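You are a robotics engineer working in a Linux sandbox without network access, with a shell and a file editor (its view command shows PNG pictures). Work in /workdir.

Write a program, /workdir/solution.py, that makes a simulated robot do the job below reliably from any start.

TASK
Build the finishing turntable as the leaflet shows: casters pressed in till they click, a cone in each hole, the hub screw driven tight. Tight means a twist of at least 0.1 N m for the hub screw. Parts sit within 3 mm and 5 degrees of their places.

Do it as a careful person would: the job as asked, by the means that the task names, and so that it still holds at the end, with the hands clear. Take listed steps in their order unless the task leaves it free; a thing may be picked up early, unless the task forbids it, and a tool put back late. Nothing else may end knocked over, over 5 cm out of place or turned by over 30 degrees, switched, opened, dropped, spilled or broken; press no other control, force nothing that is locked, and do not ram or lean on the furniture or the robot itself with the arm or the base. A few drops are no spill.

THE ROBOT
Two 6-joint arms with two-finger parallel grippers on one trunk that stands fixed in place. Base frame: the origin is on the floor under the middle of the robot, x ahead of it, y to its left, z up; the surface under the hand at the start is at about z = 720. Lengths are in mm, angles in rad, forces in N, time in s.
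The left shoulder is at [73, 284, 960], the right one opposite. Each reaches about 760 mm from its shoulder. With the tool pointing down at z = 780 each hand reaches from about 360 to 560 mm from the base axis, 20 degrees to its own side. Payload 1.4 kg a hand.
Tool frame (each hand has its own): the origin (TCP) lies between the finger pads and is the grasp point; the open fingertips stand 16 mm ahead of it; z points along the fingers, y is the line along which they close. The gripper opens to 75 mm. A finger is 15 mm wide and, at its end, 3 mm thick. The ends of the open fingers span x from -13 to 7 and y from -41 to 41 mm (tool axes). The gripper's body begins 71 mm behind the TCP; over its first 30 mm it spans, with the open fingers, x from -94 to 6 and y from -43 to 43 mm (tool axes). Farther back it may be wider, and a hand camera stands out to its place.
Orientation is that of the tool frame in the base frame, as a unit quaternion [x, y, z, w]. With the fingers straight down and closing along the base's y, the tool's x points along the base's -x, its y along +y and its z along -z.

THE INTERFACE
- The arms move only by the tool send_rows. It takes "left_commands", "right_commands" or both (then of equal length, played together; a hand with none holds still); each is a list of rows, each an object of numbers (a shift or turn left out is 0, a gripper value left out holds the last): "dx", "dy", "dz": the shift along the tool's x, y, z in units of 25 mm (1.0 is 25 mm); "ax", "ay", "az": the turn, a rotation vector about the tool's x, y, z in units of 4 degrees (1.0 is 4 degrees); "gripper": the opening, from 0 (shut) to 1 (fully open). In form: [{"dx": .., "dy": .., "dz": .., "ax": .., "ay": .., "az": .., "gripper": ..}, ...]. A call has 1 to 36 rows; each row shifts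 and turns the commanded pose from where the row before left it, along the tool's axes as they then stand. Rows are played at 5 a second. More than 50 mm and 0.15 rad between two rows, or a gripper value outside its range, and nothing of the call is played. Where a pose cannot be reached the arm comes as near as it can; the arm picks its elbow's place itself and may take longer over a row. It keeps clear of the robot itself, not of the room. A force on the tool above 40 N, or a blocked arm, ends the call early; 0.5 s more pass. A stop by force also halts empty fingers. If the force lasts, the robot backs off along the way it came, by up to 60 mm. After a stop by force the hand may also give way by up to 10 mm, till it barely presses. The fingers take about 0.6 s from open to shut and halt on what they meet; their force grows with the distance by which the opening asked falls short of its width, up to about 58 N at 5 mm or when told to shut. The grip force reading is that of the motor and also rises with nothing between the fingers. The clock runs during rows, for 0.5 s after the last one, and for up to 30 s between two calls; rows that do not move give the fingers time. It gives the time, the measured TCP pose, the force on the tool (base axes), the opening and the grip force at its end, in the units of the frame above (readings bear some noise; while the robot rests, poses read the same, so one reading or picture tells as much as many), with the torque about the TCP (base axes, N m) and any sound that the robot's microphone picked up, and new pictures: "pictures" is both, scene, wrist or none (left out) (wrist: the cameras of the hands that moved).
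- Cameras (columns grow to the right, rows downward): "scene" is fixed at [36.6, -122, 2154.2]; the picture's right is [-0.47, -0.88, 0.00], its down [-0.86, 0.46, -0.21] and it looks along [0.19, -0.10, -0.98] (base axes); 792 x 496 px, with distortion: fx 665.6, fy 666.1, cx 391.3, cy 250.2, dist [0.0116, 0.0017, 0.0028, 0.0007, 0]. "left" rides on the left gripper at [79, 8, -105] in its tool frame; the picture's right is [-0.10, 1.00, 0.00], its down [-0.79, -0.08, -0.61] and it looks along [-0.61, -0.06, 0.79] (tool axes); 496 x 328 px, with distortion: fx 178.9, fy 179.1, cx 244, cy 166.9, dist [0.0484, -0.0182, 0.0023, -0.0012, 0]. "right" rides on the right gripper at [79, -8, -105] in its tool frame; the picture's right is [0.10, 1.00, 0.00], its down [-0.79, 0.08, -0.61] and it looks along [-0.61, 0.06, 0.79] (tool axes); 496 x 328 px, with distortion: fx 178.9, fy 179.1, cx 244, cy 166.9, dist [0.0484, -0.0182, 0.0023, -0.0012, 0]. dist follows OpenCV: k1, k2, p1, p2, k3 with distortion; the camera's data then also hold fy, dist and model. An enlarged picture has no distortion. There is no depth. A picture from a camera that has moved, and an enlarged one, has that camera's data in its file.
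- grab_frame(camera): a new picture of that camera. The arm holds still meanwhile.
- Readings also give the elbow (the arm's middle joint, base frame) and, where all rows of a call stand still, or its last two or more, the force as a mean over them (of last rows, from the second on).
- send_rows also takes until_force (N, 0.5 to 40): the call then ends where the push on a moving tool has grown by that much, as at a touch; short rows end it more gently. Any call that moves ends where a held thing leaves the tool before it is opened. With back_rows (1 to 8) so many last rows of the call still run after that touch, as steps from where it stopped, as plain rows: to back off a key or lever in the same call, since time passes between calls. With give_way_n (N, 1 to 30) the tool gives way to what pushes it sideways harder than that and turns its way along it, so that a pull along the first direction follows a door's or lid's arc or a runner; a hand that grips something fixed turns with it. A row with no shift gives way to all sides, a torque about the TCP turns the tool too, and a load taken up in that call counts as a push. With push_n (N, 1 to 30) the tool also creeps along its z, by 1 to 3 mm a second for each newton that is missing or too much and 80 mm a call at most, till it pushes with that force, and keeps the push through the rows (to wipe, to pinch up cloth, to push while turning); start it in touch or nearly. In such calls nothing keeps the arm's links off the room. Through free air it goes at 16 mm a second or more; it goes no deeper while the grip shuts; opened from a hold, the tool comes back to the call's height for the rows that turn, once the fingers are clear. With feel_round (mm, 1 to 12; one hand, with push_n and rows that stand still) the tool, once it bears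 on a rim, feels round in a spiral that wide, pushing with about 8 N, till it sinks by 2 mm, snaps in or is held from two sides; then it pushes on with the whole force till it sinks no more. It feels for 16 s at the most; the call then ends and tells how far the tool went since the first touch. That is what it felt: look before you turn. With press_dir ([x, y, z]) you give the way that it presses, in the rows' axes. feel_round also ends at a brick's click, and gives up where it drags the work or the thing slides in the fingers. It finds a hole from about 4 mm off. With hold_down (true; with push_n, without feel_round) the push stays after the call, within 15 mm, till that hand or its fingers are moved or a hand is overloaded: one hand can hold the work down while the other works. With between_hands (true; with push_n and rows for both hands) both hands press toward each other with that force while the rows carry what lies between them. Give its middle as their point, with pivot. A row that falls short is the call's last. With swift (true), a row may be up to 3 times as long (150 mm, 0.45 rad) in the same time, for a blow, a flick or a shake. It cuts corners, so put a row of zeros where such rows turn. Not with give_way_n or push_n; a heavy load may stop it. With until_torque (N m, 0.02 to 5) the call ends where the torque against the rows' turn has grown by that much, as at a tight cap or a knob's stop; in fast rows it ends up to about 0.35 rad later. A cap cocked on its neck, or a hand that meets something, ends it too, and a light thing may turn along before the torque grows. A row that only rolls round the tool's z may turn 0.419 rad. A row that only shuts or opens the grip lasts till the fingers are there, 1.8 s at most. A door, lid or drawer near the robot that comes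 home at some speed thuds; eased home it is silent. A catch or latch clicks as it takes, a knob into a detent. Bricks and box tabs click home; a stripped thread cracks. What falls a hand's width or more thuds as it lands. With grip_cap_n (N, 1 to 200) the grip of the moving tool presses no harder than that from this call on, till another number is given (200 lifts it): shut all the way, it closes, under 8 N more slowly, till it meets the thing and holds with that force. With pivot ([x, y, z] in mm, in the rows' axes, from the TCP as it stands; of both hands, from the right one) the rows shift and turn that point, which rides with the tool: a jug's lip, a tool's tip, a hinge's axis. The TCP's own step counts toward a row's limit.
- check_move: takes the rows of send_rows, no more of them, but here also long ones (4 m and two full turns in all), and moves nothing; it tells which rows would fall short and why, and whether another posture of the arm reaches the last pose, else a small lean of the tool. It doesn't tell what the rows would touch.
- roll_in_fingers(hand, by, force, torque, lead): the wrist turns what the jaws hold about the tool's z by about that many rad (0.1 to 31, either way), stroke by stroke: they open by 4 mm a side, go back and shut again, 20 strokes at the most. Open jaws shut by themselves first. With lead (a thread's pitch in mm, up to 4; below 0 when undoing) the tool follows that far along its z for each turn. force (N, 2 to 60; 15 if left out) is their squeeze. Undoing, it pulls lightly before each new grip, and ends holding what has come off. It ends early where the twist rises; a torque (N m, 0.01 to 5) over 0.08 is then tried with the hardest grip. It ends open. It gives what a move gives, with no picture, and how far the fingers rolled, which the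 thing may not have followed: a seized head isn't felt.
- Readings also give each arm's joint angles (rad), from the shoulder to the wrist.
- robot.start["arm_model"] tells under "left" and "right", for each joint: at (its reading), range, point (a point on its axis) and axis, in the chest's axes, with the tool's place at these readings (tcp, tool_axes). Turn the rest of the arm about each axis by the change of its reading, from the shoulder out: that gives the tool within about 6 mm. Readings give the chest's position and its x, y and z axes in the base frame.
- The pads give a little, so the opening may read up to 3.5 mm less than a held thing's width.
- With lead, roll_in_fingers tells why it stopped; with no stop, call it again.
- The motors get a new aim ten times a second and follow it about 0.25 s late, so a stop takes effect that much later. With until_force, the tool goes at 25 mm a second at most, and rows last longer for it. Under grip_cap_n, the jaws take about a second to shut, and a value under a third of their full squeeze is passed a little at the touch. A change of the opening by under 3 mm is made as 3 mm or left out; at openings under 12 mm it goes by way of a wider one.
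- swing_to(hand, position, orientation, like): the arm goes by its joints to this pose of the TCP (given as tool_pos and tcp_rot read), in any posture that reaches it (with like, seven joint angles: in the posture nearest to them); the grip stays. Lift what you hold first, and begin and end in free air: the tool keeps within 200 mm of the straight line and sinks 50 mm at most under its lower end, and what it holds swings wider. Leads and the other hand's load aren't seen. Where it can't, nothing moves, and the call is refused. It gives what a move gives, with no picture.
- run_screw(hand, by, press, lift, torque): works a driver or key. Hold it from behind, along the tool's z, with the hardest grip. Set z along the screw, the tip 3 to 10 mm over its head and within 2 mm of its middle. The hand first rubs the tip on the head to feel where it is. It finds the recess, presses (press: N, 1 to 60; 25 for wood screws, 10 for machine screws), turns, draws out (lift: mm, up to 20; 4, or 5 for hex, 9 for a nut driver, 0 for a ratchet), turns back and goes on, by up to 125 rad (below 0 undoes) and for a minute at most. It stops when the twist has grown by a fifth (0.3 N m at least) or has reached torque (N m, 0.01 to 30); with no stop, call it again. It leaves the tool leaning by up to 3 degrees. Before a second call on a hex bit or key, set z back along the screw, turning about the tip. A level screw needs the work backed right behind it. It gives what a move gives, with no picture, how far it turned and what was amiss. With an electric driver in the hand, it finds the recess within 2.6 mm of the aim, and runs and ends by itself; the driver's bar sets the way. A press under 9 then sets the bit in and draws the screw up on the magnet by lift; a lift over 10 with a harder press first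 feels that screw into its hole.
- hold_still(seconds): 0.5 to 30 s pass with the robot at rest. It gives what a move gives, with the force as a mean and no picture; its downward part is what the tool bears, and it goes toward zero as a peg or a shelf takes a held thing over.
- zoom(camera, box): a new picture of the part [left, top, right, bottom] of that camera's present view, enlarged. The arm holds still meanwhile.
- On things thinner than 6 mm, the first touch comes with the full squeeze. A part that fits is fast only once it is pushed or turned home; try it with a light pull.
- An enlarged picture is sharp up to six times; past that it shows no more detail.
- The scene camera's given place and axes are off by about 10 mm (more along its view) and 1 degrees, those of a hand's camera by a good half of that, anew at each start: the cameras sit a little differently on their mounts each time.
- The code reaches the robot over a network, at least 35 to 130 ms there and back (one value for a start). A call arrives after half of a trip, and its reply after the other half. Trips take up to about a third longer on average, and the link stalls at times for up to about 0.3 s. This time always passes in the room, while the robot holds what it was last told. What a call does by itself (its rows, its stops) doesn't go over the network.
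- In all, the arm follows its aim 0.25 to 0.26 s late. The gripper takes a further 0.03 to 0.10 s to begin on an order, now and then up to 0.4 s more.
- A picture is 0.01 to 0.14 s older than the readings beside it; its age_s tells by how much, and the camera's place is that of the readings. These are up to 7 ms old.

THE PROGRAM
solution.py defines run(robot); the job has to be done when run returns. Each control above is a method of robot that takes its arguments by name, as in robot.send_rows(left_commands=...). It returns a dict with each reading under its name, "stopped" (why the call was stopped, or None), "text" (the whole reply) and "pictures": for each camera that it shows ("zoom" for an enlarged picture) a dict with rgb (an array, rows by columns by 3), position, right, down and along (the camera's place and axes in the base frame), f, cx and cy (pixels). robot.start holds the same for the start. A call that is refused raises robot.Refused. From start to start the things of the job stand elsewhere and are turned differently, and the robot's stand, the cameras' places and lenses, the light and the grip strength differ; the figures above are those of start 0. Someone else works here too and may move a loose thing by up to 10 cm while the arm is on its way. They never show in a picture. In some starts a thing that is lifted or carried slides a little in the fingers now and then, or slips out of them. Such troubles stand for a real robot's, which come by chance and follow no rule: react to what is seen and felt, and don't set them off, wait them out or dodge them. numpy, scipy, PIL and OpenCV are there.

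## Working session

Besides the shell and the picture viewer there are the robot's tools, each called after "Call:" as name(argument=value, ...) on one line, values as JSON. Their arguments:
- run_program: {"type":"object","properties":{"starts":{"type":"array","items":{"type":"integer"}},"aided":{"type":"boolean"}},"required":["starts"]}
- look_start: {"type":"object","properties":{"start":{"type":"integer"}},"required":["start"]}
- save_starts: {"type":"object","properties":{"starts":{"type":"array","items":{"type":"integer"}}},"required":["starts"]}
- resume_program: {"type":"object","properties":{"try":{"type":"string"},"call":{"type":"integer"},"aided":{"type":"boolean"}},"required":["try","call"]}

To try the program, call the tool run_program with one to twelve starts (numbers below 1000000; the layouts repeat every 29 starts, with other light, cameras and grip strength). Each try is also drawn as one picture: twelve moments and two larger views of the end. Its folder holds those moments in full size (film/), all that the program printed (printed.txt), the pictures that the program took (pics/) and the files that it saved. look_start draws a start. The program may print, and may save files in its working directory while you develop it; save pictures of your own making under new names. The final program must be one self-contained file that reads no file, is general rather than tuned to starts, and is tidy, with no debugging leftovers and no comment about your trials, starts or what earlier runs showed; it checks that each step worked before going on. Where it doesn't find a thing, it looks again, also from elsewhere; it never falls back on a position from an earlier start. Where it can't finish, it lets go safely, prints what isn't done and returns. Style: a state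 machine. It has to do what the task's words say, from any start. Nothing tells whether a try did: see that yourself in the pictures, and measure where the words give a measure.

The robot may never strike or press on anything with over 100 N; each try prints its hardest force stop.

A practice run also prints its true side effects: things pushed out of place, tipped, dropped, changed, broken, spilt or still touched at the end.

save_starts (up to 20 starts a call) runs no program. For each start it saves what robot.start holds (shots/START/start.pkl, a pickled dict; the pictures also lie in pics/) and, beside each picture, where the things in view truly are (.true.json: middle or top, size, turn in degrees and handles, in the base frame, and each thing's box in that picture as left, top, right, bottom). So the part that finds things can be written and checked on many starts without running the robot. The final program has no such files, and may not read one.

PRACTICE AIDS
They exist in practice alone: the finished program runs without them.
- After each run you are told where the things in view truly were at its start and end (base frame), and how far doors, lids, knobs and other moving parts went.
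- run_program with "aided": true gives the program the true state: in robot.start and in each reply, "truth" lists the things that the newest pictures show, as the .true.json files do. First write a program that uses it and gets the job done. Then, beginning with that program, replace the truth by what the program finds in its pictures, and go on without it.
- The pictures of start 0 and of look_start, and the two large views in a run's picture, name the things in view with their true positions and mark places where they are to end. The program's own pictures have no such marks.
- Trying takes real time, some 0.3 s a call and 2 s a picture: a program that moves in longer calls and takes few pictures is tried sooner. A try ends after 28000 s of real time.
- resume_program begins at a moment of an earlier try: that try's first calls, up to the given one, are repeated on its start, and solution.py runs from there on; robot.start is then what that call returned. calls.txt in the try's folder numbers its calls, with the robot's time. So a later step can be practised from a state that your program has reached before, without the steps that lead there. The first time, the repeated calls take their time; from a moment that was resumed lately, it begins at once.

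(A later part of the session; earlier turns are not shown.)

View /workdir/view/a.png

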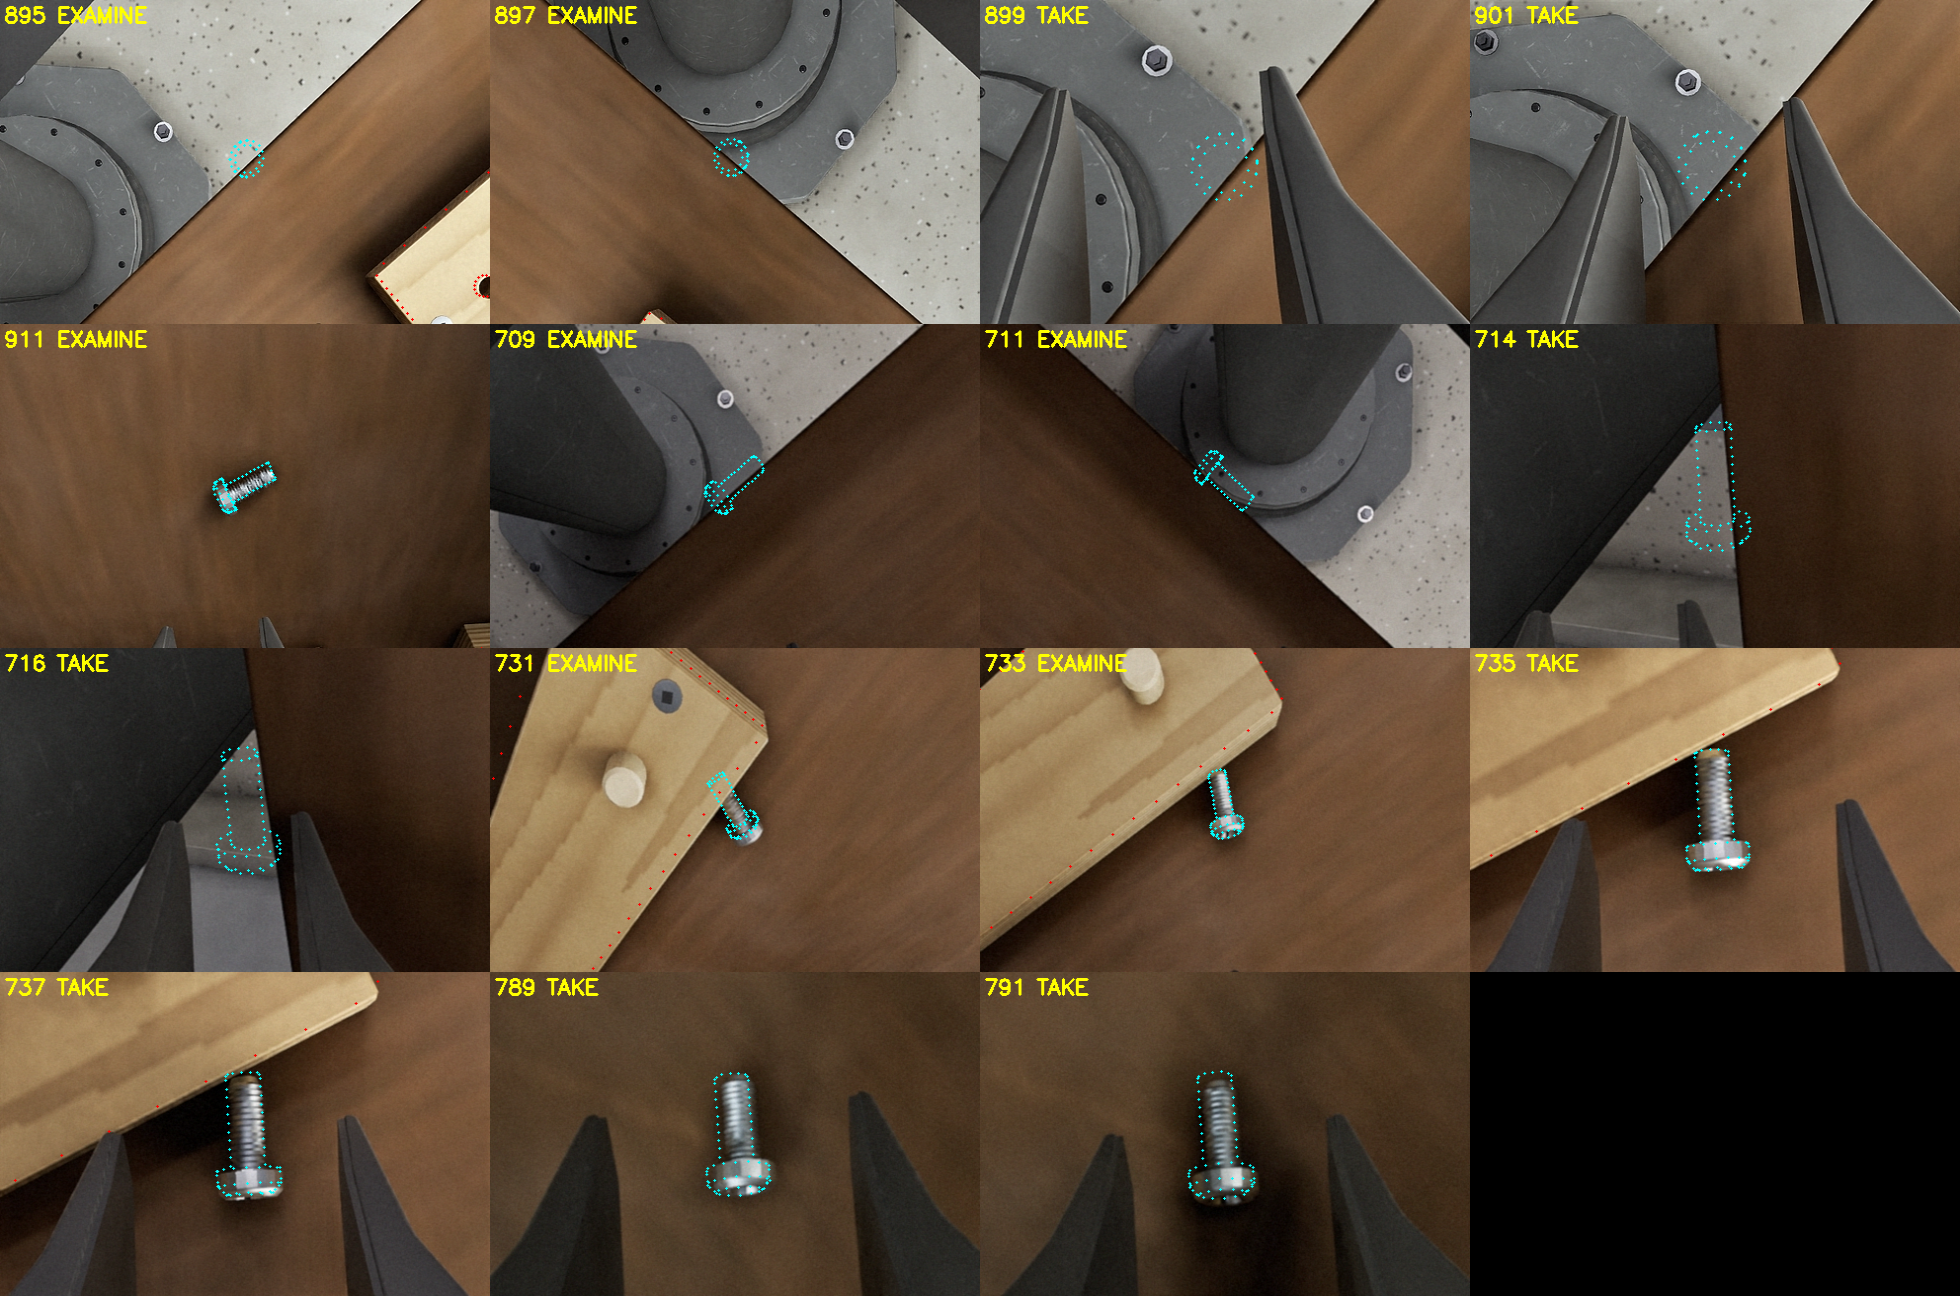

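```bash
cd /workdir && ls && wc -l src/*.py && cat batch
```

```text
an1.py
an2.py
bak
batch
build.py
calls29.pkl
checks.pkl
data.py
dev
devtools.py
e1.py
edit.py
exp
kin.py
l.py
lag.npy
lint.py
mock.log
mock.py
mont.py
o.sh
o1.txt
o2.txt
p1.py
p2.py
p3.py
p4.py
pics
resume.txt
runs
s.py
shots
show.py
snap.py
solution.py
src
start0
sum41.py
t1.py
t10.py
t11.py
t12.py
t13.py
t14.py
t15.py
t16.py
t17.py
t18.py
t19.py
t2.py
t20.py
t21.py
t22.py
t23.py
t24.py
t25.py
t26.py
t27.py
t28.py
t29.py
t3.py
t30.py
t31.py
t32.py
t33.py
t34.py
t35.py
t36.py
t37.py
t38.py
t39.py
t4.py
t40.py
t41.out
t41.py
t42.py
t43.py
t44.py
t45.py
t46.py
t47.py
t48.py
t49.py
t5.py
t50.py
t51.py
t52.py
t53.py
t54.py
t55.py
t56.py
t57.py
t58.py
t59.py
t6.py
t60.py
t61.py
t62.py
t63.py
t64.py
t65.py
t66.py
t67.py
t68.py
t69.py
t7.py
t70.py
t71.py
t72.py
t73.py
t74.py
t75.py
t76.py
t77.py
t78.py
t79.py
t7b.py
t8.py
t80.py
t81.py
t82.py
t83.py
t84.py
t9.py
truths.pkl
v.py
view
w.py
   160 src/a_geometry.py
   263 src/c_view.py
   302 src/d_shapes.py
   162 src/e_calibration.py
   187 src/f_plates.py
   219 src/g_arm.py
   230 src/h_scene.py
   192 src/i_parts.py
   152 src/j_pilot.py
   241 src/k_hand.py
   227 src/l_cell.py
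   107 src/m_plan.py
   646 src/n_job.py
  3088 total
035
```

```bash
cd /workdir && cat src/f_plates.py src/e_calibration.py
```

```text
# ---------------------------------------------------------------- finding the wooden plates

def find_holes(view, height):
    """Dark round spots in wood, as rows of x, y and radius on a level plane."""
    red = view.smooth[..., 0]
    size = int(np.clip(26 * view.scale(view.at_height(view.size / 2, height)), 25, 121)) | 1
    around = cv2.morphologyEx(red, cv2.MORPH_CLOSE, np.ones((size, size), np.uint8))
    dark = ((red < 0.66 * around) & (around > 50) & (view.clear > 0)).astype(np.uint8)
    holes = []
    for contour in cv2.findContours(dark, cv2.RETR_LIST, cv2.CHAIN_APPROX_NONE)[0]:
        if not 8 <= len(contour) <= 4 * size:
            continue
        rim = view.at_height(contour[:, 0], height)[:, :2]
        middle = (rim.min(0) + rim.max(0)) / 2
        radii = length(rim - middle)
        radius = radii.mean() + 0.5 / view.scale(np.r_[middle, height])
        if 2.5 < radius < 11.5 and radii.std() < 0.22 * radius:
            holes.append(np.r_[middle, radius])
    return np.array(holes).reshape(-1, 3)


def match_holes(plate, holes, least):
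    """Ways to lay a plate's hole pattern on found holes: (pattern indices, found holes, heading, middle)."""
    found = holes[abs(holes[:, 2] / plate.hole_radius - 1) < 0.3]
    if not least <= len(found) <= 40:
        return []
    spots, pattern = found[:, 0] + 1j * found[:, 1], plate.holes[:, 0] + 1j * plate.holes[:, 1]
    i, j = np.triu_indices(len(spots), 1)
    a, b = np.nonzero(~np.eye(len(pattern), dtype=bool))
    factor = (spots[j] - spots[i])[:, None] / (pattern[b] - pattern[a])
    middle = spots[i][:, None] - factor * pattern[a]
    fits = abs(abs(factor) - 1) < 0.14
    factor, middle = factor[fits], middle[fits]
    gaps = abs((middle[:, None] + factor[:, None] * pattern)[..., None] - spots)
    near = gaps.min(2) < 7.0
    matches = []
    for k in np.argsort(-(near * (1 - gaps.min(2) / 30)).sum(1)):
        if near[k].sum() < least or len(matches) == 3:
            break
        if all(abs(middle[k] - other[3]) > 20 for other in matches):
            matches.append((np.nonzero(near[k])[0], found[gaps[k].argmin(1)[near[k]]], np.angle(factor[k]), middle[k]))
    return matches


def find_plate(plate, view, holes, height, spread=(4.0, 15.0)):
    """The best fit of a plate whose underside is at about the given height, or None."""
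    best = None
    prior = spread_matrix((spread[0], spread[0], 60), (100, 100, spread[1]))
    for indices, found, heading, middle in match_holes(plate, holes, 4):
        pixels = view.project(np.c_[found[:, :2], np.full(len(found), height + plate.thickness)])
        level = T = leaning([middle.real, middle.imag, height], np.degrees(heading), 0)
        points = np.array([plate.hole(index) for index in indices])
        for _ in range(4):
            gap = (pixels - view.project(carry(T, points))).ravel()
            J = np.array([(view.project(carry(nudged(T, 1e-4 * e), points)) - pixels).ravel() + gap
                          for e in np.eye(6)]).T / 1e-4
            T = nudged(T, np.linalg.solve(J.T @ J + prior, J.T @ gap + prior @ step_between(T, level)))
        square = len(plate.half) == 2 and plate.half[0] == plate.half[1]
        for angle in (0, 60, 120) if square else (0,):
            start = T @ turn(2, np.radians(angle))
            fit = fit_pose(plate, start, [view], prior, (2.5, 1.5, 1.0), level @ turn(2, np.radians(angle)))
            if fit.in_sight > 0.45 and fit.support > 0.55 and (best is None or fit.support > best.support):
                best = fit
    return best


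LEVEL = spread_matrix((0.05, 0.05, 30), (30, 30, 0.1))


def darkest(views, point):
    """The brightness of the darkest spot round a point, in the views that show it."""
    spots = point + grid(range(-5, 6), range(-5, 6), [0])
    shown = [view for view in views if view.scale(point) < 50 and view.open_at(view.project(spots)).all()]
    return np.median([sample(view.smooth, view.project(spots))[:, 0].min() for view in shown] or [128])


def find_outline(plate, views, ignored):
    """A plate's best fit among the likeliest places on the table, told by its outline and turned to suit its first hole.
    The ignored cells of the coarse raster speak neither for nor against it."""
    (seen, bare), (_, wood) = (from_above(views, TABLE + plate.thickness, colour) for colour in (BARE, WOOD))
    wooden = np.where((seen > 0.05) & ~ignored, wood - bare, 0).astype(np.float32)
    span, headings = COARSE.cell * np.arange(-34, 35), range(0, 180, 5)
    matches, fits, points = [], [], COARSE.points(TABLE)
    for heading in headings:
        depth = plate.distance(carry(turn(2, -np.radians(heading)), grid(span, span, plate.middle[:, 2]))).reshape(len(span), -1)
        inside, around = depth < -2, (depth > 4) & (depth < 20)
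        matches.append(cv2.filter2D(wooden, -1, (inside / inside.sum() - around / around.sum()).astype(np.float32)))
    match, best_heading = np.max(matches, 0), np.argmax(matches, 0)
    for _ in range(3):
        cell = np.unravel_index(match.argmax(), match.shape)
        fits.append(fit_pose(plate, leaning(points[cell], headings[best_heading[cell]], 0), views, LEVEL, (8.0, 4.0, 2.0, 1.2)))
        match[length(points - points[cell]) < plate.extent] = -2
        if max(fit.support for fit in fits) > 0.45:
            break
    fit = max(fits, key=lambda fit: fit.support)
    fit.pose = min(fit.pose, fit.pose @ turn(2, np.pi), key=lambda T: darkest(views, place(T @ shift(*plate.hole(0)))))
    return fit


def likely_poses(shape, view, pose, span, spin, steps=4):
    """Distinct level poses, the likeliest first, that lie up to so many steps, a span (mm) and a spin (degrees) from a pose."""
    across = np.linspace(-span, span, 2 * steps + 1)
    gap = max(0.6 * span / steps, 1.5)
    x, y, angle = grid(across, across, np.linspace(-spin, spin, 2 * int(spin / (1.3 * gap)) + 1)).T
    poses, edges = shift(x, y) @ pose @ turn(2, np.radians(angle)), shape.edges(view, pose)
    merit = np.concatenate([edge_score(edges, some, view, gap) for some in np.array_split(poses, len(poses) // 1000 + 1)])
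    merit -= 0.01 * ((x ** 2 + y ** 2) / span ** 2 + (angle / max(spin, 1)) ** 2)
    while merit.max() > -1:
        best = merit.argmax()
        yield poses[best]
        merit[(np.hypot(x - x[best], y - y[best]) < 4 * gap) & (abs(angle - angle[best]) < 3 * gap)] = -1


def cone_votes(view, poses):
    """How yellow (-1 to 1; 0 if hidden) a view is where cones would stand at these poses."""
    uv = view.project(carry(poses, np.r_[ring(9, 15, 8), ring(6, 24, 6), ring(2, 33, 3)]))
    return (view.open_at(uv) * (2 * sample(view.colours()[..., YELLOW].copy(), uv) - 1)).mean(-1)


def turn_platter(view, T, filled):
    """The platter's pose, turned to suit the cones and empty holes that a view shows;
    filled tells in which holes cones are expected."""
    angles = np.arange(0, 360, 1.5)
    turned = T @ turn(2, np.radians(angles))
    poses = turned @ shift(*PLATTER.hole(0))
    cones = cone_votes(view, poses @ shift(z=-8))
    holes = edge_score(Edges.circle(PLATTER.hole_radius, 0, 16, contrast=1), poses, view.without_yellow(), 1.3) - 0.3
    away = np.minimum(angles, 360 - angles)
    merit = -0.15 * np.minimum(away / 15, 1) - 0.15 * np.minimum(away / 60, 1.5)
    for k, full in enumerate(filled):
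        merit += np.roll(np.maximum(cones * (1 if full else 0.6), holes * (0.6 if full else 1)), -k * len(angles) // 6)
    return turned[merit.argmax()]


def find_driver(views):
    """The poses of the driver's block and of the driver standing in it, or None."""
    bars = []
    for view in views:
        maps = view.colours()
        beside_green = cv2.dilate((maps[..., GREEN] > 0.7).astype(np.uint8), disc(view.focal / 18))
        rows, columns = np.nonzero(maps[..., RED] * beside_green * view.clear)
        if len(rows) > 3:
            bars.append((view, view.at_height([np.median(columns), np.median(rows)], DRIVER.REST + DRIVER.BAR[:, 2].mean())))
    if not bars:
        return None
    views, bar = [view for view, _ in bars], np.median([point for _, point in bars], axis=0)
    across = np.arange(-45, 46, 3.0)
    spots = grid(bar[0] + across, bar[1] + across, [TABLE], range(0, 180, 10))
    poses = leaning(spots[:, :3], spots[:, 3], 0)
    scores = np.zeros(len(poses))
    for heading in range(0, 180, 10):
        some = spots[:, 3] == heading
        scores[some] = sum(edge_score(BLOCK.edges(view, placed(poses[some][0], bar * [1, 1, 0] + [0, 0, TABLE])), poses[some], view, 3.0)
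                           for view in views)
    block = fit_pose(BLOCK, poses[scores.argmax()], views, LEVEL, (5.0, 3.0, 1.5, 1.0))
    away = place(block.pose) - bar
    start = leaning([*place(block.pose)[:2], DRIVER.REST], np.degrees(np.arctan2(away[1], away[0])), 0)
    driver = fit_pose(DRIVER, start, views, spread_matrix((0.5, 0.5, 10), 0.5))
    return (block.pose, driver.pose) if block.support > 0.35 else None


def pin(view, shape, pose, others, span=7.0):
    """Shift a view's camera by up to a span (mm) so that it shows a shape at its pose; other things help to find it."""
    across = np.linspace(-span, span, 21)
    moves = shift(*(grid(across, across, [0]) @ view.pose[:3, :3].T).T)
    scores = sum(edge_score(thing.edges(view, T), moves @ T, view, span / 9) for thing, T in [(shape, pose), *others])
    view.pose = inverse(moves[scores.argmax()]) @ view.pose
    fit = fit_pose(shape, pose, [view], spread_matrix(1, (2, 2, 0.3), view.pose[:3, :3]), (2.0, 1.2, 0.8, 0.6))
    view.pose = shift(*(carry(pose, shape.middle) - carry(fit.pose, shape.middle))[0]) @ view.pose
    return fit.support


def find_bit(views, guess, span):
    """The pose of the driver's bit, up to a span (mm) off the guess, and how well the views bear it out."""
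    lines = []
    for view in views:
        sight = unit((place(guess) - view.eye) * [1, 1, 0])
        poses = np.array([nudged(guess, np.r_[sight * np.radians(lean), np.cross([0, 0, offset], sight)])
                          for offset, lean in grid(np.arange(-span, span, 0.4), np.arange(-4, 4.1, 0.4))])
        start = poses[edge_score(SHAFT.edges(view, guess), poses, view, 0.6).argmax()]
        lines.append(fit_pose(SHAFT, start, [view], spread_matrix(1, (3, 3, 0.1)), (1.5, 1, 0.6)))
    information = spread_matrix(4, (10, 10, 0.01)) + sum(line.information for line in lines)
    pose = nudged(guess, np.linalg.solve(information, sum(line.information @ step_between(guess, line.pose) for line in lines)))
    poses = pose @ shift(z=np.arange(-span, span, 0.4))
    pose = poses[sum(edge_score(BIT.edges(view, pose), poses, view, 0.8) for view in views).argmax()]
    pose = fit_pose(BIT, pose, views, spread_matrix(0.01, (0.01, 0.01, 2)), (1.5, 1, 0.6)).pose
    return pose, min(line.support for line in lines)
# ---------------------------------------------------------------- calibration of the arms

def gravity_torques(points, axes, tool):
    """Torque (N m) of the links' weight about each joint."""
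    hand = points[..., 4, :] + 70 * tool[..., :3, 2]
    middles = [(points[..., k, :] + points[..., k + 1, :]) / 2 for k in (1, 2, 3)] + [points[..., 4, :], hand]
    torques = np.zeros(points.shape[:-1])
    for last, (middle, mass) in enumerate(zip(middles, (1.47, 0.98, 0.47, 0.4, 0.6)), 2):
        moment = np.cross(middle[..., None, :] - points[..., :last, :], [0, 0, -9.81e-3 * mass])
        torques[..., :last] += (moment * axes[..., :last, :]).sum(-1)
    return torques


class Calibration:
    """Where the hands and their cameras truly are, learnt from pictures of the wooden plates.

    Per arm: joint offsets, sag under gravity, gear play, the stand's tilt and shift, and the
    camera's turn and shift on its mount. Each resting place of a plate is solved for as well."""

    MEAN = np.r_[np.zeros(6), 0, .0007, .001, .01, .015, 0, -.003, -.002, -.0005, -.001, -.001, -.001,
                 0, -.01, 0, np.zeros(9)]
    SPREAD = np.r_[.012, .012, .012, .06, .03, .05, 1e-6, .001, .002, .007, .012, 1e-6, np.full(6, .0008),
                   .007, .006, 1e-6, 12, 6, 8, np.full(3, .008), np.full(3, 8.0)]
    SIZE = len(MEAN)
    JOINT_NOISE = 0.0007

    def __init__(self, mounts):
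        self.nominal = mounts
        self.values = {hand: self.MEAN.copy() for hand in SIDES}
        self.fingers = {}
        self.spots, self.sightings, self.latest = [], [], {}

    def mount(self, hand):
        return nudged(self.nominal[hand], self.values[hand][24:])

    def tool_in_camera(self, hand):
        T = inverse(self.mount(hand))
        return placed(T, self.fingers.get(hand, place(T)))

    def find_fingers(self, hand, views):
        """Measure where the fingers are in front of their camera; tells whether their edges were found."""
        views = [view.alone() for view in views]
        start = inverse(self.mount(hand))
        across = np.arange(-14, 14.1, 1.4)
        offsets = grid(across, across, [0.0]) + np.arange(-28, 28.1, 4)[:, None, None] * unit(place(start))
        poses = shift(*offsets.reshape(-1, 3).T) @ start
        scores = sum(edge_score(FINGERS.edges(view, start), poses, view, 1.2) for view in views)
        fit = fit_pose(FINGERS, poses[scores.argmax()], views, spread_matrix(0.3, 8), (2.0, 1.2, 0.8, 0.5), start)
        if fit.support > 0.55:
            self.fingers[hand] = place(fit.pose)
        return fit.support > 0.55

    def frames(self, hand, q, play):
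        value, side = self.values[hand], SIDES[hand]
        torques = gravity_torques(*joint_frames(side, q))
        points, axes, flange = joint_frames(side, q + value[:6] + value[6:12] * torques + value[12:18] * play)
        stand = nudged(shift(*shoulder(side)), value[18:24]) @ shift(*-shoulder(side))
        return carry(stand, points), axes @ stand[:3, :3].T, stand @ flange, torques

    def camera(self, hand, q, play):
        return self.frames(hand, q, play)[2] @ self.mount(hand)

    def tool(self, hand, q, play=0.0):
        return self.camera(hand, q, play) @ self.tool_in_camera(hand)

    def joints(self, hand, T, rounds=4):
        """The joint readings at which the tool truly has the pose(s) T."""
        side = SIDES[hand]
        q = joints_for(side, T)
        for _ in range(rounds):
            q = joints_for(side, T @ inverse(self.tool(hand, q)) @ forward(side, q))
        return q

    def slack(self, hand):
        """How much farther the joints must be read to have moved, owing to their play."""
        return -self.values[hand][12:18]

    def locate(self, view):
        view.pose = self.camera(view.hand, view.q, view.play)
        view.tool = view.pose @ self.tool_in_camera(view.hand)
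        margin = 1.0 if view.hand in self.fingers else 4.0
        view.clear = 1 - view.paint(view.blank(), FINGERS.hulls(view.tool, view.opening, margin))

    def add(self, view, plate, fit):
        """Note a sighting of a plate that lies on the table."""
        if plate not in self.latest:
            self.latest[plate] = len(self.spots)
            self.spots.append(fit.pose)
        spot = self.spots[self.latest[plate]]
        pose, frame = plate.turned_like(fit.pose, spot), np.kron(np.eye(2), view.pose[:3, :3])
        if length(step_between(spot, pose)[:3]) < 0.8:
            self.sightings.append([view.hand, view.q, view.play, self.latest[plate], inverse(view.pose) @ pose,
                                   frame.T @ fit.information @ frame])

    def split_moved(self):
        """Give a plate a new resting place if its sightings jump at some time; tells whether one did."""
        for plate, spot in self.latest.items():
            own = [s for s in self.sightings if s[3] == spot]
            poses = np.array([self.camera(*s[:3]) @ s[4] for s in own])
            jumps = length(np.diff(place(poses), axis=0))
            if len(own) > 1 and jumps.max() > 14:
                self.latest[plate] = len(self.spots)
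                self.spots.append(poses[-1])
                for sighting in own[jumps.argmax() + 1:]:
                    sighting[3] = self.latest[plate]
                return True
        return False

    def _arm_equations(self, hand, start):
        sightings = [s for s in self.sightings if s[0] == hand]
        if not sightings:
            return
        plays = np.array([s[2] for s in sightings])
        frames = zip(*self.frames(hand, np.array([s[1] for s in sightings]), plays))
        mount = self.mount(hand)
        for (_, _, play, spot, seen, information), (points, axes, flange, torques) in zip(sightings, frames):
            camera = flange @ mount
            implied = camera @ seen

            def turning(about, through):
                return np.c_[about, np.cross(about, place(implied) - through)].T

            def moving(along):
                return np.r_[np.zeros((3, 3)), along]

            joints, R = turning(axes, points), flange[:3, :3]
            J = np.c_[joints, joints * torques, joints * play, turning(np.eye(3), points[0]), moving(np.eye(3)),
                      turning(R.T, place(camera)), moving(R), -np.eye(6)]
            frame = np.kron(np.eye(2), camera[:3, :3])
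            information = frame @ information @ frame.T
            noise = self.JOINT_NOISE ** 2 * joints @ joints.T + np.diag([1e-6] * 3 + [0.04] * 3)
            weight = information @ np.linalg.inv(np.eye(6) + noise @ information)
            gap = step_between(self.spots[spot], implied)
            yield np.r_[start:start + self.SIZE, 2 * self.SIZE + 6 * spot + np.arange(6)], J, weight, gap

    def solve(self):
        count = 2 * self.SIZE + 6 * len(self.spots)
        for strictness in (0, 0, 0.01, 0.1, 1, 1):
            H, g = np.zeros((count, count)), np.zeros(count)

            def add(columns, J, weight, gap):
                H[np.ix_(columns, columns)] += J.T @ weight @ J
                g[columns] -= J.T @ weight @ gap

            for start, hand in zip((0, self.SIZE), SIDES):
                own = start + np.arange(self.SIZE)
                add(own, np.eye(self.SIZE), np.diag(self.SPREAD ** -2), self.values[hand] - self.MEAN)
                if hand in self.fingers:
                    tcp = carry(self.mount(hand), self.fingers[hand][None])[0]
                    J = np.c_[np.cross(np.eye(3), tcp - place(self.mount(hand))).T, np.eye(3)]
                    add(own[24:], J, np.eye(3) / 0.8 ** 2, tcp)
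                for columns, J, weight, gap in self._arm_equations(hand, start):
                    add(columns, J, weight / (1 + gap @ weight @ gap / 15 * strictness), gap)
            for spot, pose in enumerate(self.spots):
                gap = np.r_[np.cross([0, 0, 1], pose[:3, 2]), 0, 0, pose[2, 3] - TABLE]
                add(2 * self.SIZE + 6 * spot + np.arange(6), np.eye(6), spread_matrix((0.03, 0.03, 90), (300, 300, 0.1)), gap)
            step = np.linalg.solve(H, g)
            for start, hand in zip((0, self.SIZE), SIDES):
                self.values[hand] += step[start:start + self.SIZE]
            self.spots = [nudged(pose, s) for pose, s in zip(self.spots, step[2 * self.SIZE:].reshape(-1, 6))]
        if self.split_moved():
            self.solve()
```

```bash
cd /workdir && cat src/n_job.py | head -340
```

```text
# ---------------------------------------------------------------- the job, as a state machine

class State(Enum):
    SURVEY = auto()
    CHOOSE = auto()
    SEARCH = auto()
    EXAMINE = auto()
    PLAN = auto()
    TAKE = auto()
    CARRY = auto()
    SET_DOWN = auto()
    INSERT = auto()
    STRAIGHTEN = auto()
    CLICK = auto()
    CHECK = auto()
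    REVIEW = auto()
    FETCH_DRIVER = auto()
    SEAT_BIT = auto()
    DRIVE = auto()
    RETURN_DRIVER = auto()
    FINISH = auto()
    RECOVER = auto()
    GIVE_UP = auto()
    DONE = auto()


def leaflet(scene):
    """All seats, in the leaflet's order."""
    return ([Seat(scene, CASTER, BASE, (*hole, 11), 10, 10) for hole in BASE.holes]
            + [Seat(scene, SLEEVE, BASE, (0, 0, 21), 46), Seat(scene, PLATTER, BASE, (0, 0, 35), 32)]
            + [Seat(scene, CONE, PLATTER, (*hole, 4), 8, 8) for hole in PLATTER.holes]
            + [Seat(scene, WASHER, PLATTER, (0, 0, 28.4), 3.6), Seat(scene, SCREW, PLATTER, (0, 0, 28), 9.4, 9.4)])


class Job:
    """Each state is a method of the same name that does one step, checks it, and gives the next state.
    Trouble in any of them leads to RECOVER."""

    PECKS = np.array([[(0, 0), (0, 0), (0, 0), (1, 0), (-1, 0), (0, 1), (0, -1)],
                      [(0, 0), (0, 0), (2, 0), (-2, 0), (1, 1), (-1, -1), (0, 0)],
                      [(0, 0), (1, -1), (-1, 1), (0, 2), (0, -2), (3, 0), (-3, 0)]])
    ABOVE_ALL = TABLE + 96
    BORE, THREAD, TIGHT = 5.5, 6.6, 0.35
    MOST_TROUBLES, MOST_STATES, MOST_SETBACKS, MOST_SECONDS = 45, 500, 6, 3600

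    def __init__(self, robot):
        self.robot, self.cell = robot, Cell(robot)
        self.scene = self.cell.scene
        self.steps, self.filled = leaflet(self.scene), []
        self.cones, (self.washer, self.screw) = self.steps[-8:-2], self.steps[-2:]
        self.arm = self.part = self.move = self.unchecked = self.driver_home = self.driver_grasp = None
        self.places, self.setbacks, self.last_seen = [], [], np.array([450.0, -100.0, TABLE])
        self.states = self.troubles = self.sweeps = self.searches = self.attempts = self.detours = self.drives = self.reviews_due = 0
        self.tight = self.quitting = False
        self.driven = 0.0

    def run(self, state=State.SURVEY):
        while state is not State.DONE:
            self.states += 1
            state = self.step(State.GIVE_UP if self.is_spent() and not self.quitting else state)
        missing = [f"{count} {shape.name}(s) not fitted" for shape, count in Counter(seat.shape for seat in self.free).items()]
        missing += ["the hub screw isn't tight"] * (not self.tight)
        missing += ["the driver isn't back in its block"] * self.driver_is_out
        print("Not done: " + "; ".join(missing) if missing else "The turntable is built.")

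    def step(self, state):
        try:
            return getattr(self, state.name.lower())()
        except Exception as trouble:
            print(f"{state.name}: {trouble}")
            self.troubles += 1
            if self.troubles > self.MOST_TROUBLES + 12:
                return State.DONE
            if state in (State.EXAMINE, State.PLAN, State.TAKE):
                self.setbacks.append(self.part.middle)
            if state in (State.TAKE, State.INSERT, State.SET_DOWN, State.FETCH_DRIVER, State.DRIVE):
                self.arm.shunned.append(self.arm.q)
            return State.RECOVER

    def is_spent(self):
        seconds = max(arm.reply["time_s"] for arm in self.cell.arms.values())
        return self.troubles > self.MOST_TROUBLES or self.states > self.MOST_STATES or seconds > self.MOST_SECONDS

    @property
    def free(self):
        return [seat for seat in self.steps if seat not in self.filled]

    @property
    def seats(self):
        """The free seats of the leaflet's present step."""
        return [seat for seat in self.free if seat.shape is self.free[0].shape]

    @property
    def wanted(self):
        return Counter(seat.shape for seat in self.free if seat.shape is not PLATTER)

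    @property
    def driver_is_out(self):
        return self.driver_home is not None and DRIVER not in self.scene.fixtures

    def use(self, arm):
        self.arm = arm
        self.cell.make_way(arm)
        return arm

    def setbacks_at(self, part):
        return sum(length(part.middle - place) < 20 for place in self.setbacks)

    def fill(self, seat):
        """Count a seat as filled, and make a fresh start for the next one."""
        self.filled += [seat] * (seat not in self.filled)
        self.scene.fitted += [seat] * (seat not in self.scene.fitted and seat.shape is not PLATTER)
        self.searches = self.detours = 0
        for arm in self.cell.arms.values():
            arm.shunned = []

    def unfill(self, seat, offset=None):
        """Count the part at a seat, or off it by a pose in the seat's axes, as a loose one again."""
        print(f"the {seat.shape.name} doesn't sit in its place")
        self.filled = [other for other in self.filled if other is not seat]
        self.scene.fitted.remove(seat)
        self.part = Thing(seat.shape, seat.pose if offset is None else seat.pose @ offset, 2.0)
        self.scene.loose.append(self.part)

    def miss(self, part):
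        """Note that a part is gone from where it was, so that the search for it begins there."""
        self.last_seen = part.middle * [1, 1, 0] + [0, 0, TABLE]
        self.places.insert(0, self.last_seen)

    def notice(self, views, near, radius):
        """Find the loose parts round a point. A cone that stands in one of the mounted platter's holes isn't loose."""
        self.cell.notice(views, self.wanted, near, radius)
        if self.cell.level_of(PLATTER) == TABLE:
            return
        for part in [part for part in self.scene.loose if part.shape is CONE and tilt_of(part.pose) < 6]:
            foot = place(inverse(self.scene.fixtures[PLATTER].pose) @ part.pose)
            if abs(length(foot[:2]) - length(PLATTER.holes[0])) < 4 and abs(foot[2] - self.cones[0].foot[2]) < 3.5:
                self.scene.loose.remove(part)
                for seat in self.cones:
                    if length(seat.middle - part.middle) < 8:
                        self.fill(seat)

    # ------------------------------------------------------------ finding parts

    def survey(self):
        cell = self.cell
        if self.sweeps == 3:
            return State.GIVE_UP
        self.sweeps += 1
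        for arm in cell.arms.values():
            arm.swing(arm.parked)
        cell.calibrate(cell.sweep(15 * (self.sweeps - 1)))
        cell.place_fixtures()
        if any(shape not in self.scene.fixtures for shape in (BASE, PLATTER, DRIVER)):
            return State.SURVEY
        cell.study_base()
        cell.place_fixtures()
        cell.notice(cell.survey, self.wanted, np.array([200.0, -130.0, TABLE]), 720, 0.15)
        cell.survey = None
        return State.CHOOSE

    def choose(self):
        things = [*self.scene.loose, *self.scene.fixtures.values()] if self.free else []
        parts = [part for part in things if part.shape is self.free[0].shape and self.setbacks_at(part) < self.MOST_SETBACKS]
        if self.reviews_due and not any(part.shape is CONE for part in parts):
            return State.REVIEW
        if not self.free:
            return State.FINISH if self.tight else State.FETCH_DRIVER
        if not parts:
            return State.GIVE_UP if self.free[0].shape is PLATTER else State.SEARCH

        def difficulty(part):
            nearest = min((length(other.middle - part.middle) for other in self.scene.loose if other is not part), default=99)
            return 3 * self.setbacks_at(part) + (tilt_of(part.pose) > 20) + (nearest < 50) - part.agreement

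        self.part = min(parts, key=difficulty)
        return State.EXAMINE

    def search(self):
        """Look closely at the next place where a missing part may lie: first where one was lost, then all over."""
        if not self.places:
            if self.searches == 2:
                return State.GIVE_UP
            self.searches, self.setbacks = self.searches + 1, []
            spots = grid([280, 450, 620], np.arange(-700, 420, 170) + 60 * self.searches, [TABLE])
            self.places = [spot for spot in spots if self.scene.crowded_round(spot, 70) < 1]
        self.places.sort(key=lambda spot: length(spot - self.last_seen))
        target = self.places.pop(0)
        try:
            views = [self.cell.sight(target, 290, 170, slant=10 + 12 * (self.searches // 2))]
        except NoWay:
            return State.SEARCH
        views += [self.cell.arms[views[0].hand].look(spot, 80) for spot in target + grid([-60, 60], [-60, 60], [0])]
        self.notice(views, target, 150)
        return State.CHOOSE

    def examine(self):
        """Look closely at the chosen part and its neighbours. In front of the leaflet or the wall, a part may
        not stand out; the hand that takes it then has to bear out the earlier sighting."""
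        cell, part, filled = self.cell, self.part, len(self.filled)
        if part.shape is PLATTER:
            if not cell.track(PLATTER, cell.sight(part.middle, 280, 130, slant=15), 10):
                cell.refind(PLATTER)
            return State.PLAN
        found = self.find_again(part)
        if len(self.filled) > filled:
            return State.CHOOSE
        if found:
            self.part = found
            return State.PLAN
        if part.agreement > 0.6 and self.setbacks_at(part) < 2 and self.scene.crowded_round(part.middle, 30):
            self.scene.loose.append(part)
            return State.PLAN
        self.setbacks += [part.middle] * 2
        if part.agreement < 0.5:
            return State.CHOOSE
        self.miss(part)
        return State.SEARCH

    def find_again(self, part):
        """A part as close views show it, or None. One view will do if it stands upright where it was expected."""
        views = []
        for slant in (28, 12):
            views.append(self.cell.sight(part.middle, 170, 55, slant=slant, unlike=views, apart=30, skip=[part, *self.scene.loose]))
            if len(views) == 2 or tilt_of(part.pose) < 5 and not self.setbacks_at(part):
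                self.notice(views, part.middle, 60)
                found = min((other for other in self.scene.loose if other.shape is part.shape),
                            key=lambda other: length(other.middle - part.middle), default=None)
                gap = length(found.middle - part.middle) if found else np.inf
                if gap < 5 and tilt_of(found.pose) < 3 and found.agreement > 0.6:
                    break
        return found if gap < 30 else None

    def plan(self):
        cell, part = self.cell, self.part
        for desperate in (False, True):
            takings = {arm: arm.takings(part, desperate) for arm in cell.arms.values()}
            self.move = plan_move(cell, part, takings, self.seats, 5 * self.detours)
            if self.move and self.move.cost < DEAD_END:
                return State.TAKE
        raise Trouble(f"no hand can move the {part.shape.name} at {part.middle.round()}")

    # ------------------------------------------------------------ moving parts

    def take(self):
        arm, part, move = self.use(self.move.arm), self.part, self.move
        if part.shape is not PLATTER:
            part.pose = move.taking @ move.grasp
        offset = place(move.taking @ shift(*arm.FINGERTIPS)) - part.middle
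        arm.hover(move.taking, 30, 40, arm.widest(move.taking, part, move.opening))
        self.cell.follow_part(arm, part)
        arm.move(placed(move.taking, part.middle + offset + [0, 0, 3]) @ shift(*-arm.FINGERTIPS), 10)
        self.cell.follow_part(arm, part)
        arm.steer(part.middle + offset, arm.FINGERTIPS, (0.9, 0.8, 1.2))
        if length(place(arm.pose @ shift(*arm.FINGERTIPS)) - part.middle - offset) > 4.5:
            raise Trouble(f"the fingers don't get round the {part.shape.name}")
        arm.grip(part)
        self.attempts = 0
        if part.shape is SCREW and length(arm.foot - place(self.screw.pose)) < 8:
            return State.STRAIGHTEN
        arm.lift(30)
        return State.CARRY

    def carry(self):
        """Bring the held part over a free seat, or over a free spot of the table, as suits the way it is held."""
        cell, arm = self.cell, self.use(self.arm)
        support = arm.inspect()
        part, ways = Thing(arm.held.shape, arm.pose @ arm.held.pose), {arm: arm.holding()}
        tries = 0 if support < 0.3 else 1 if support < 0.53 and part.shape is CONE else len(self.PECKS)
        if self.attempts < tries and not self.quitting:
            self.move = plan_move(cell, part, ways, self.seats, 5 * self.detours + 4)
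        else:
            self.move = cheapest(detours(cell, part, ways, self.seats))
        self.move = self.move or plan_shedding(cell, arm)
        seat = self.move.seat
        if seat is None:
            arm.hover(self.move.setting, 30, 50)
            return State.SET_DOWN
        planned, plate = seat.middle, self.scene.fixtures[seat.plate]
        arm.hover(self.move.setting, seat.entry + 22, max(seat.entry + 22, self.ABOVE_ALL - seat.pose[2, 3]))
        if part.shape is PLATTER:
            view = cell.sight(plate.middle, 320, 130, slant=58, skip=[plate])
            there = cell.fit_plate(BASE, view, 8).support > 0.4
        else:
            view = arm.look(plate.middle, 130)
            there = cell.track(seat.plate, view, 10, 12)
        if not there:
            self.use(arm).park()
            cell.refind(seat.plate)
            return State.CARRY
        if part.shape is CONE and len(self.seats) > 1 and cone_votes(view, seat.pose) > 0.6:
            self.fill(seat)
            return State.CARRY
        return State.INSERT if length(seat.middle - planned) < 14 else State.CARRY

    def set_down(self):
        arm = self.arm
        goal = self.move.setting @ arm.held.pose
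        arm.approach(goal)
        arm.sink_to(goal[2, 3] - 3)
        self.part = arm.let_go()
        self.detours += 1
        if self.part.shape is PLATTER:
            self.cell.place_plate(PLATTER, self.part.pose)
        else:
            self.part.agreement = 2.0
            self.scene.loose.append(self.part)
        arm.rise(30, 25)
        return State.GIVE_UP if self.quitting else State.CHOOSE

    def insert(self):
        """Aim by sight, feel for the hole, and lower the part into it. Each touch beside the hole tells the rim's
        true height, and so sharpens the aim; at the hub, the part is set beside the hole first on purpose."""
        arm, seat = self.arm, self.move.seat
        pecks = self.PECKS[self.attempts] * (2.2 if seat.shape in (PLATTER, WASHER) else 1.3)
        pecks = np.r_[[(0, 7)], pecks] if seat in (self.washer, self.screw) else pecks
        across = unit(arm.pose[:3, 1] * [1, 1, 0])
        offsets = pecks @ [np.cross(across, [0, 0, 1]), across]
        self.attempts += 1
        arm.sounds, touch = [], None
        arm.approach(shift(*offsets[0]) @ seat.mouth)
        arm.inspect()
        for offset in offsets:
            if not self.follow_seat(seat):
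                return State.CARRY
            arm.aim(shift(*offset) @ seat.mouth)
            rim = touch or seat.mouth[2, 3]
            depth, pegged = arm.peck(rim), seat.buried and length(offset) < 6
            if depth > (2.0 if pegged else min(4.5, seat.entry - 1.3) if touch else 5.0):
                if self.start_screw(rim) if seat is self.screw else self.lower(seat, touch):
                    return self.release(seat)
                depth = rim - arm.foot[2]
                if depth > 3.5:
                    arm.approach(seat.mouth)
                    continue
            if depth < (1.0 if touch else 4.0):
                touch = self.learn_from_touch(seat)
            arm.sink_to((touch or rim) + arm.HOVER, rows=2)
        raise Trouble(f"the {seat.shape.name} didn't go into its seat")
```

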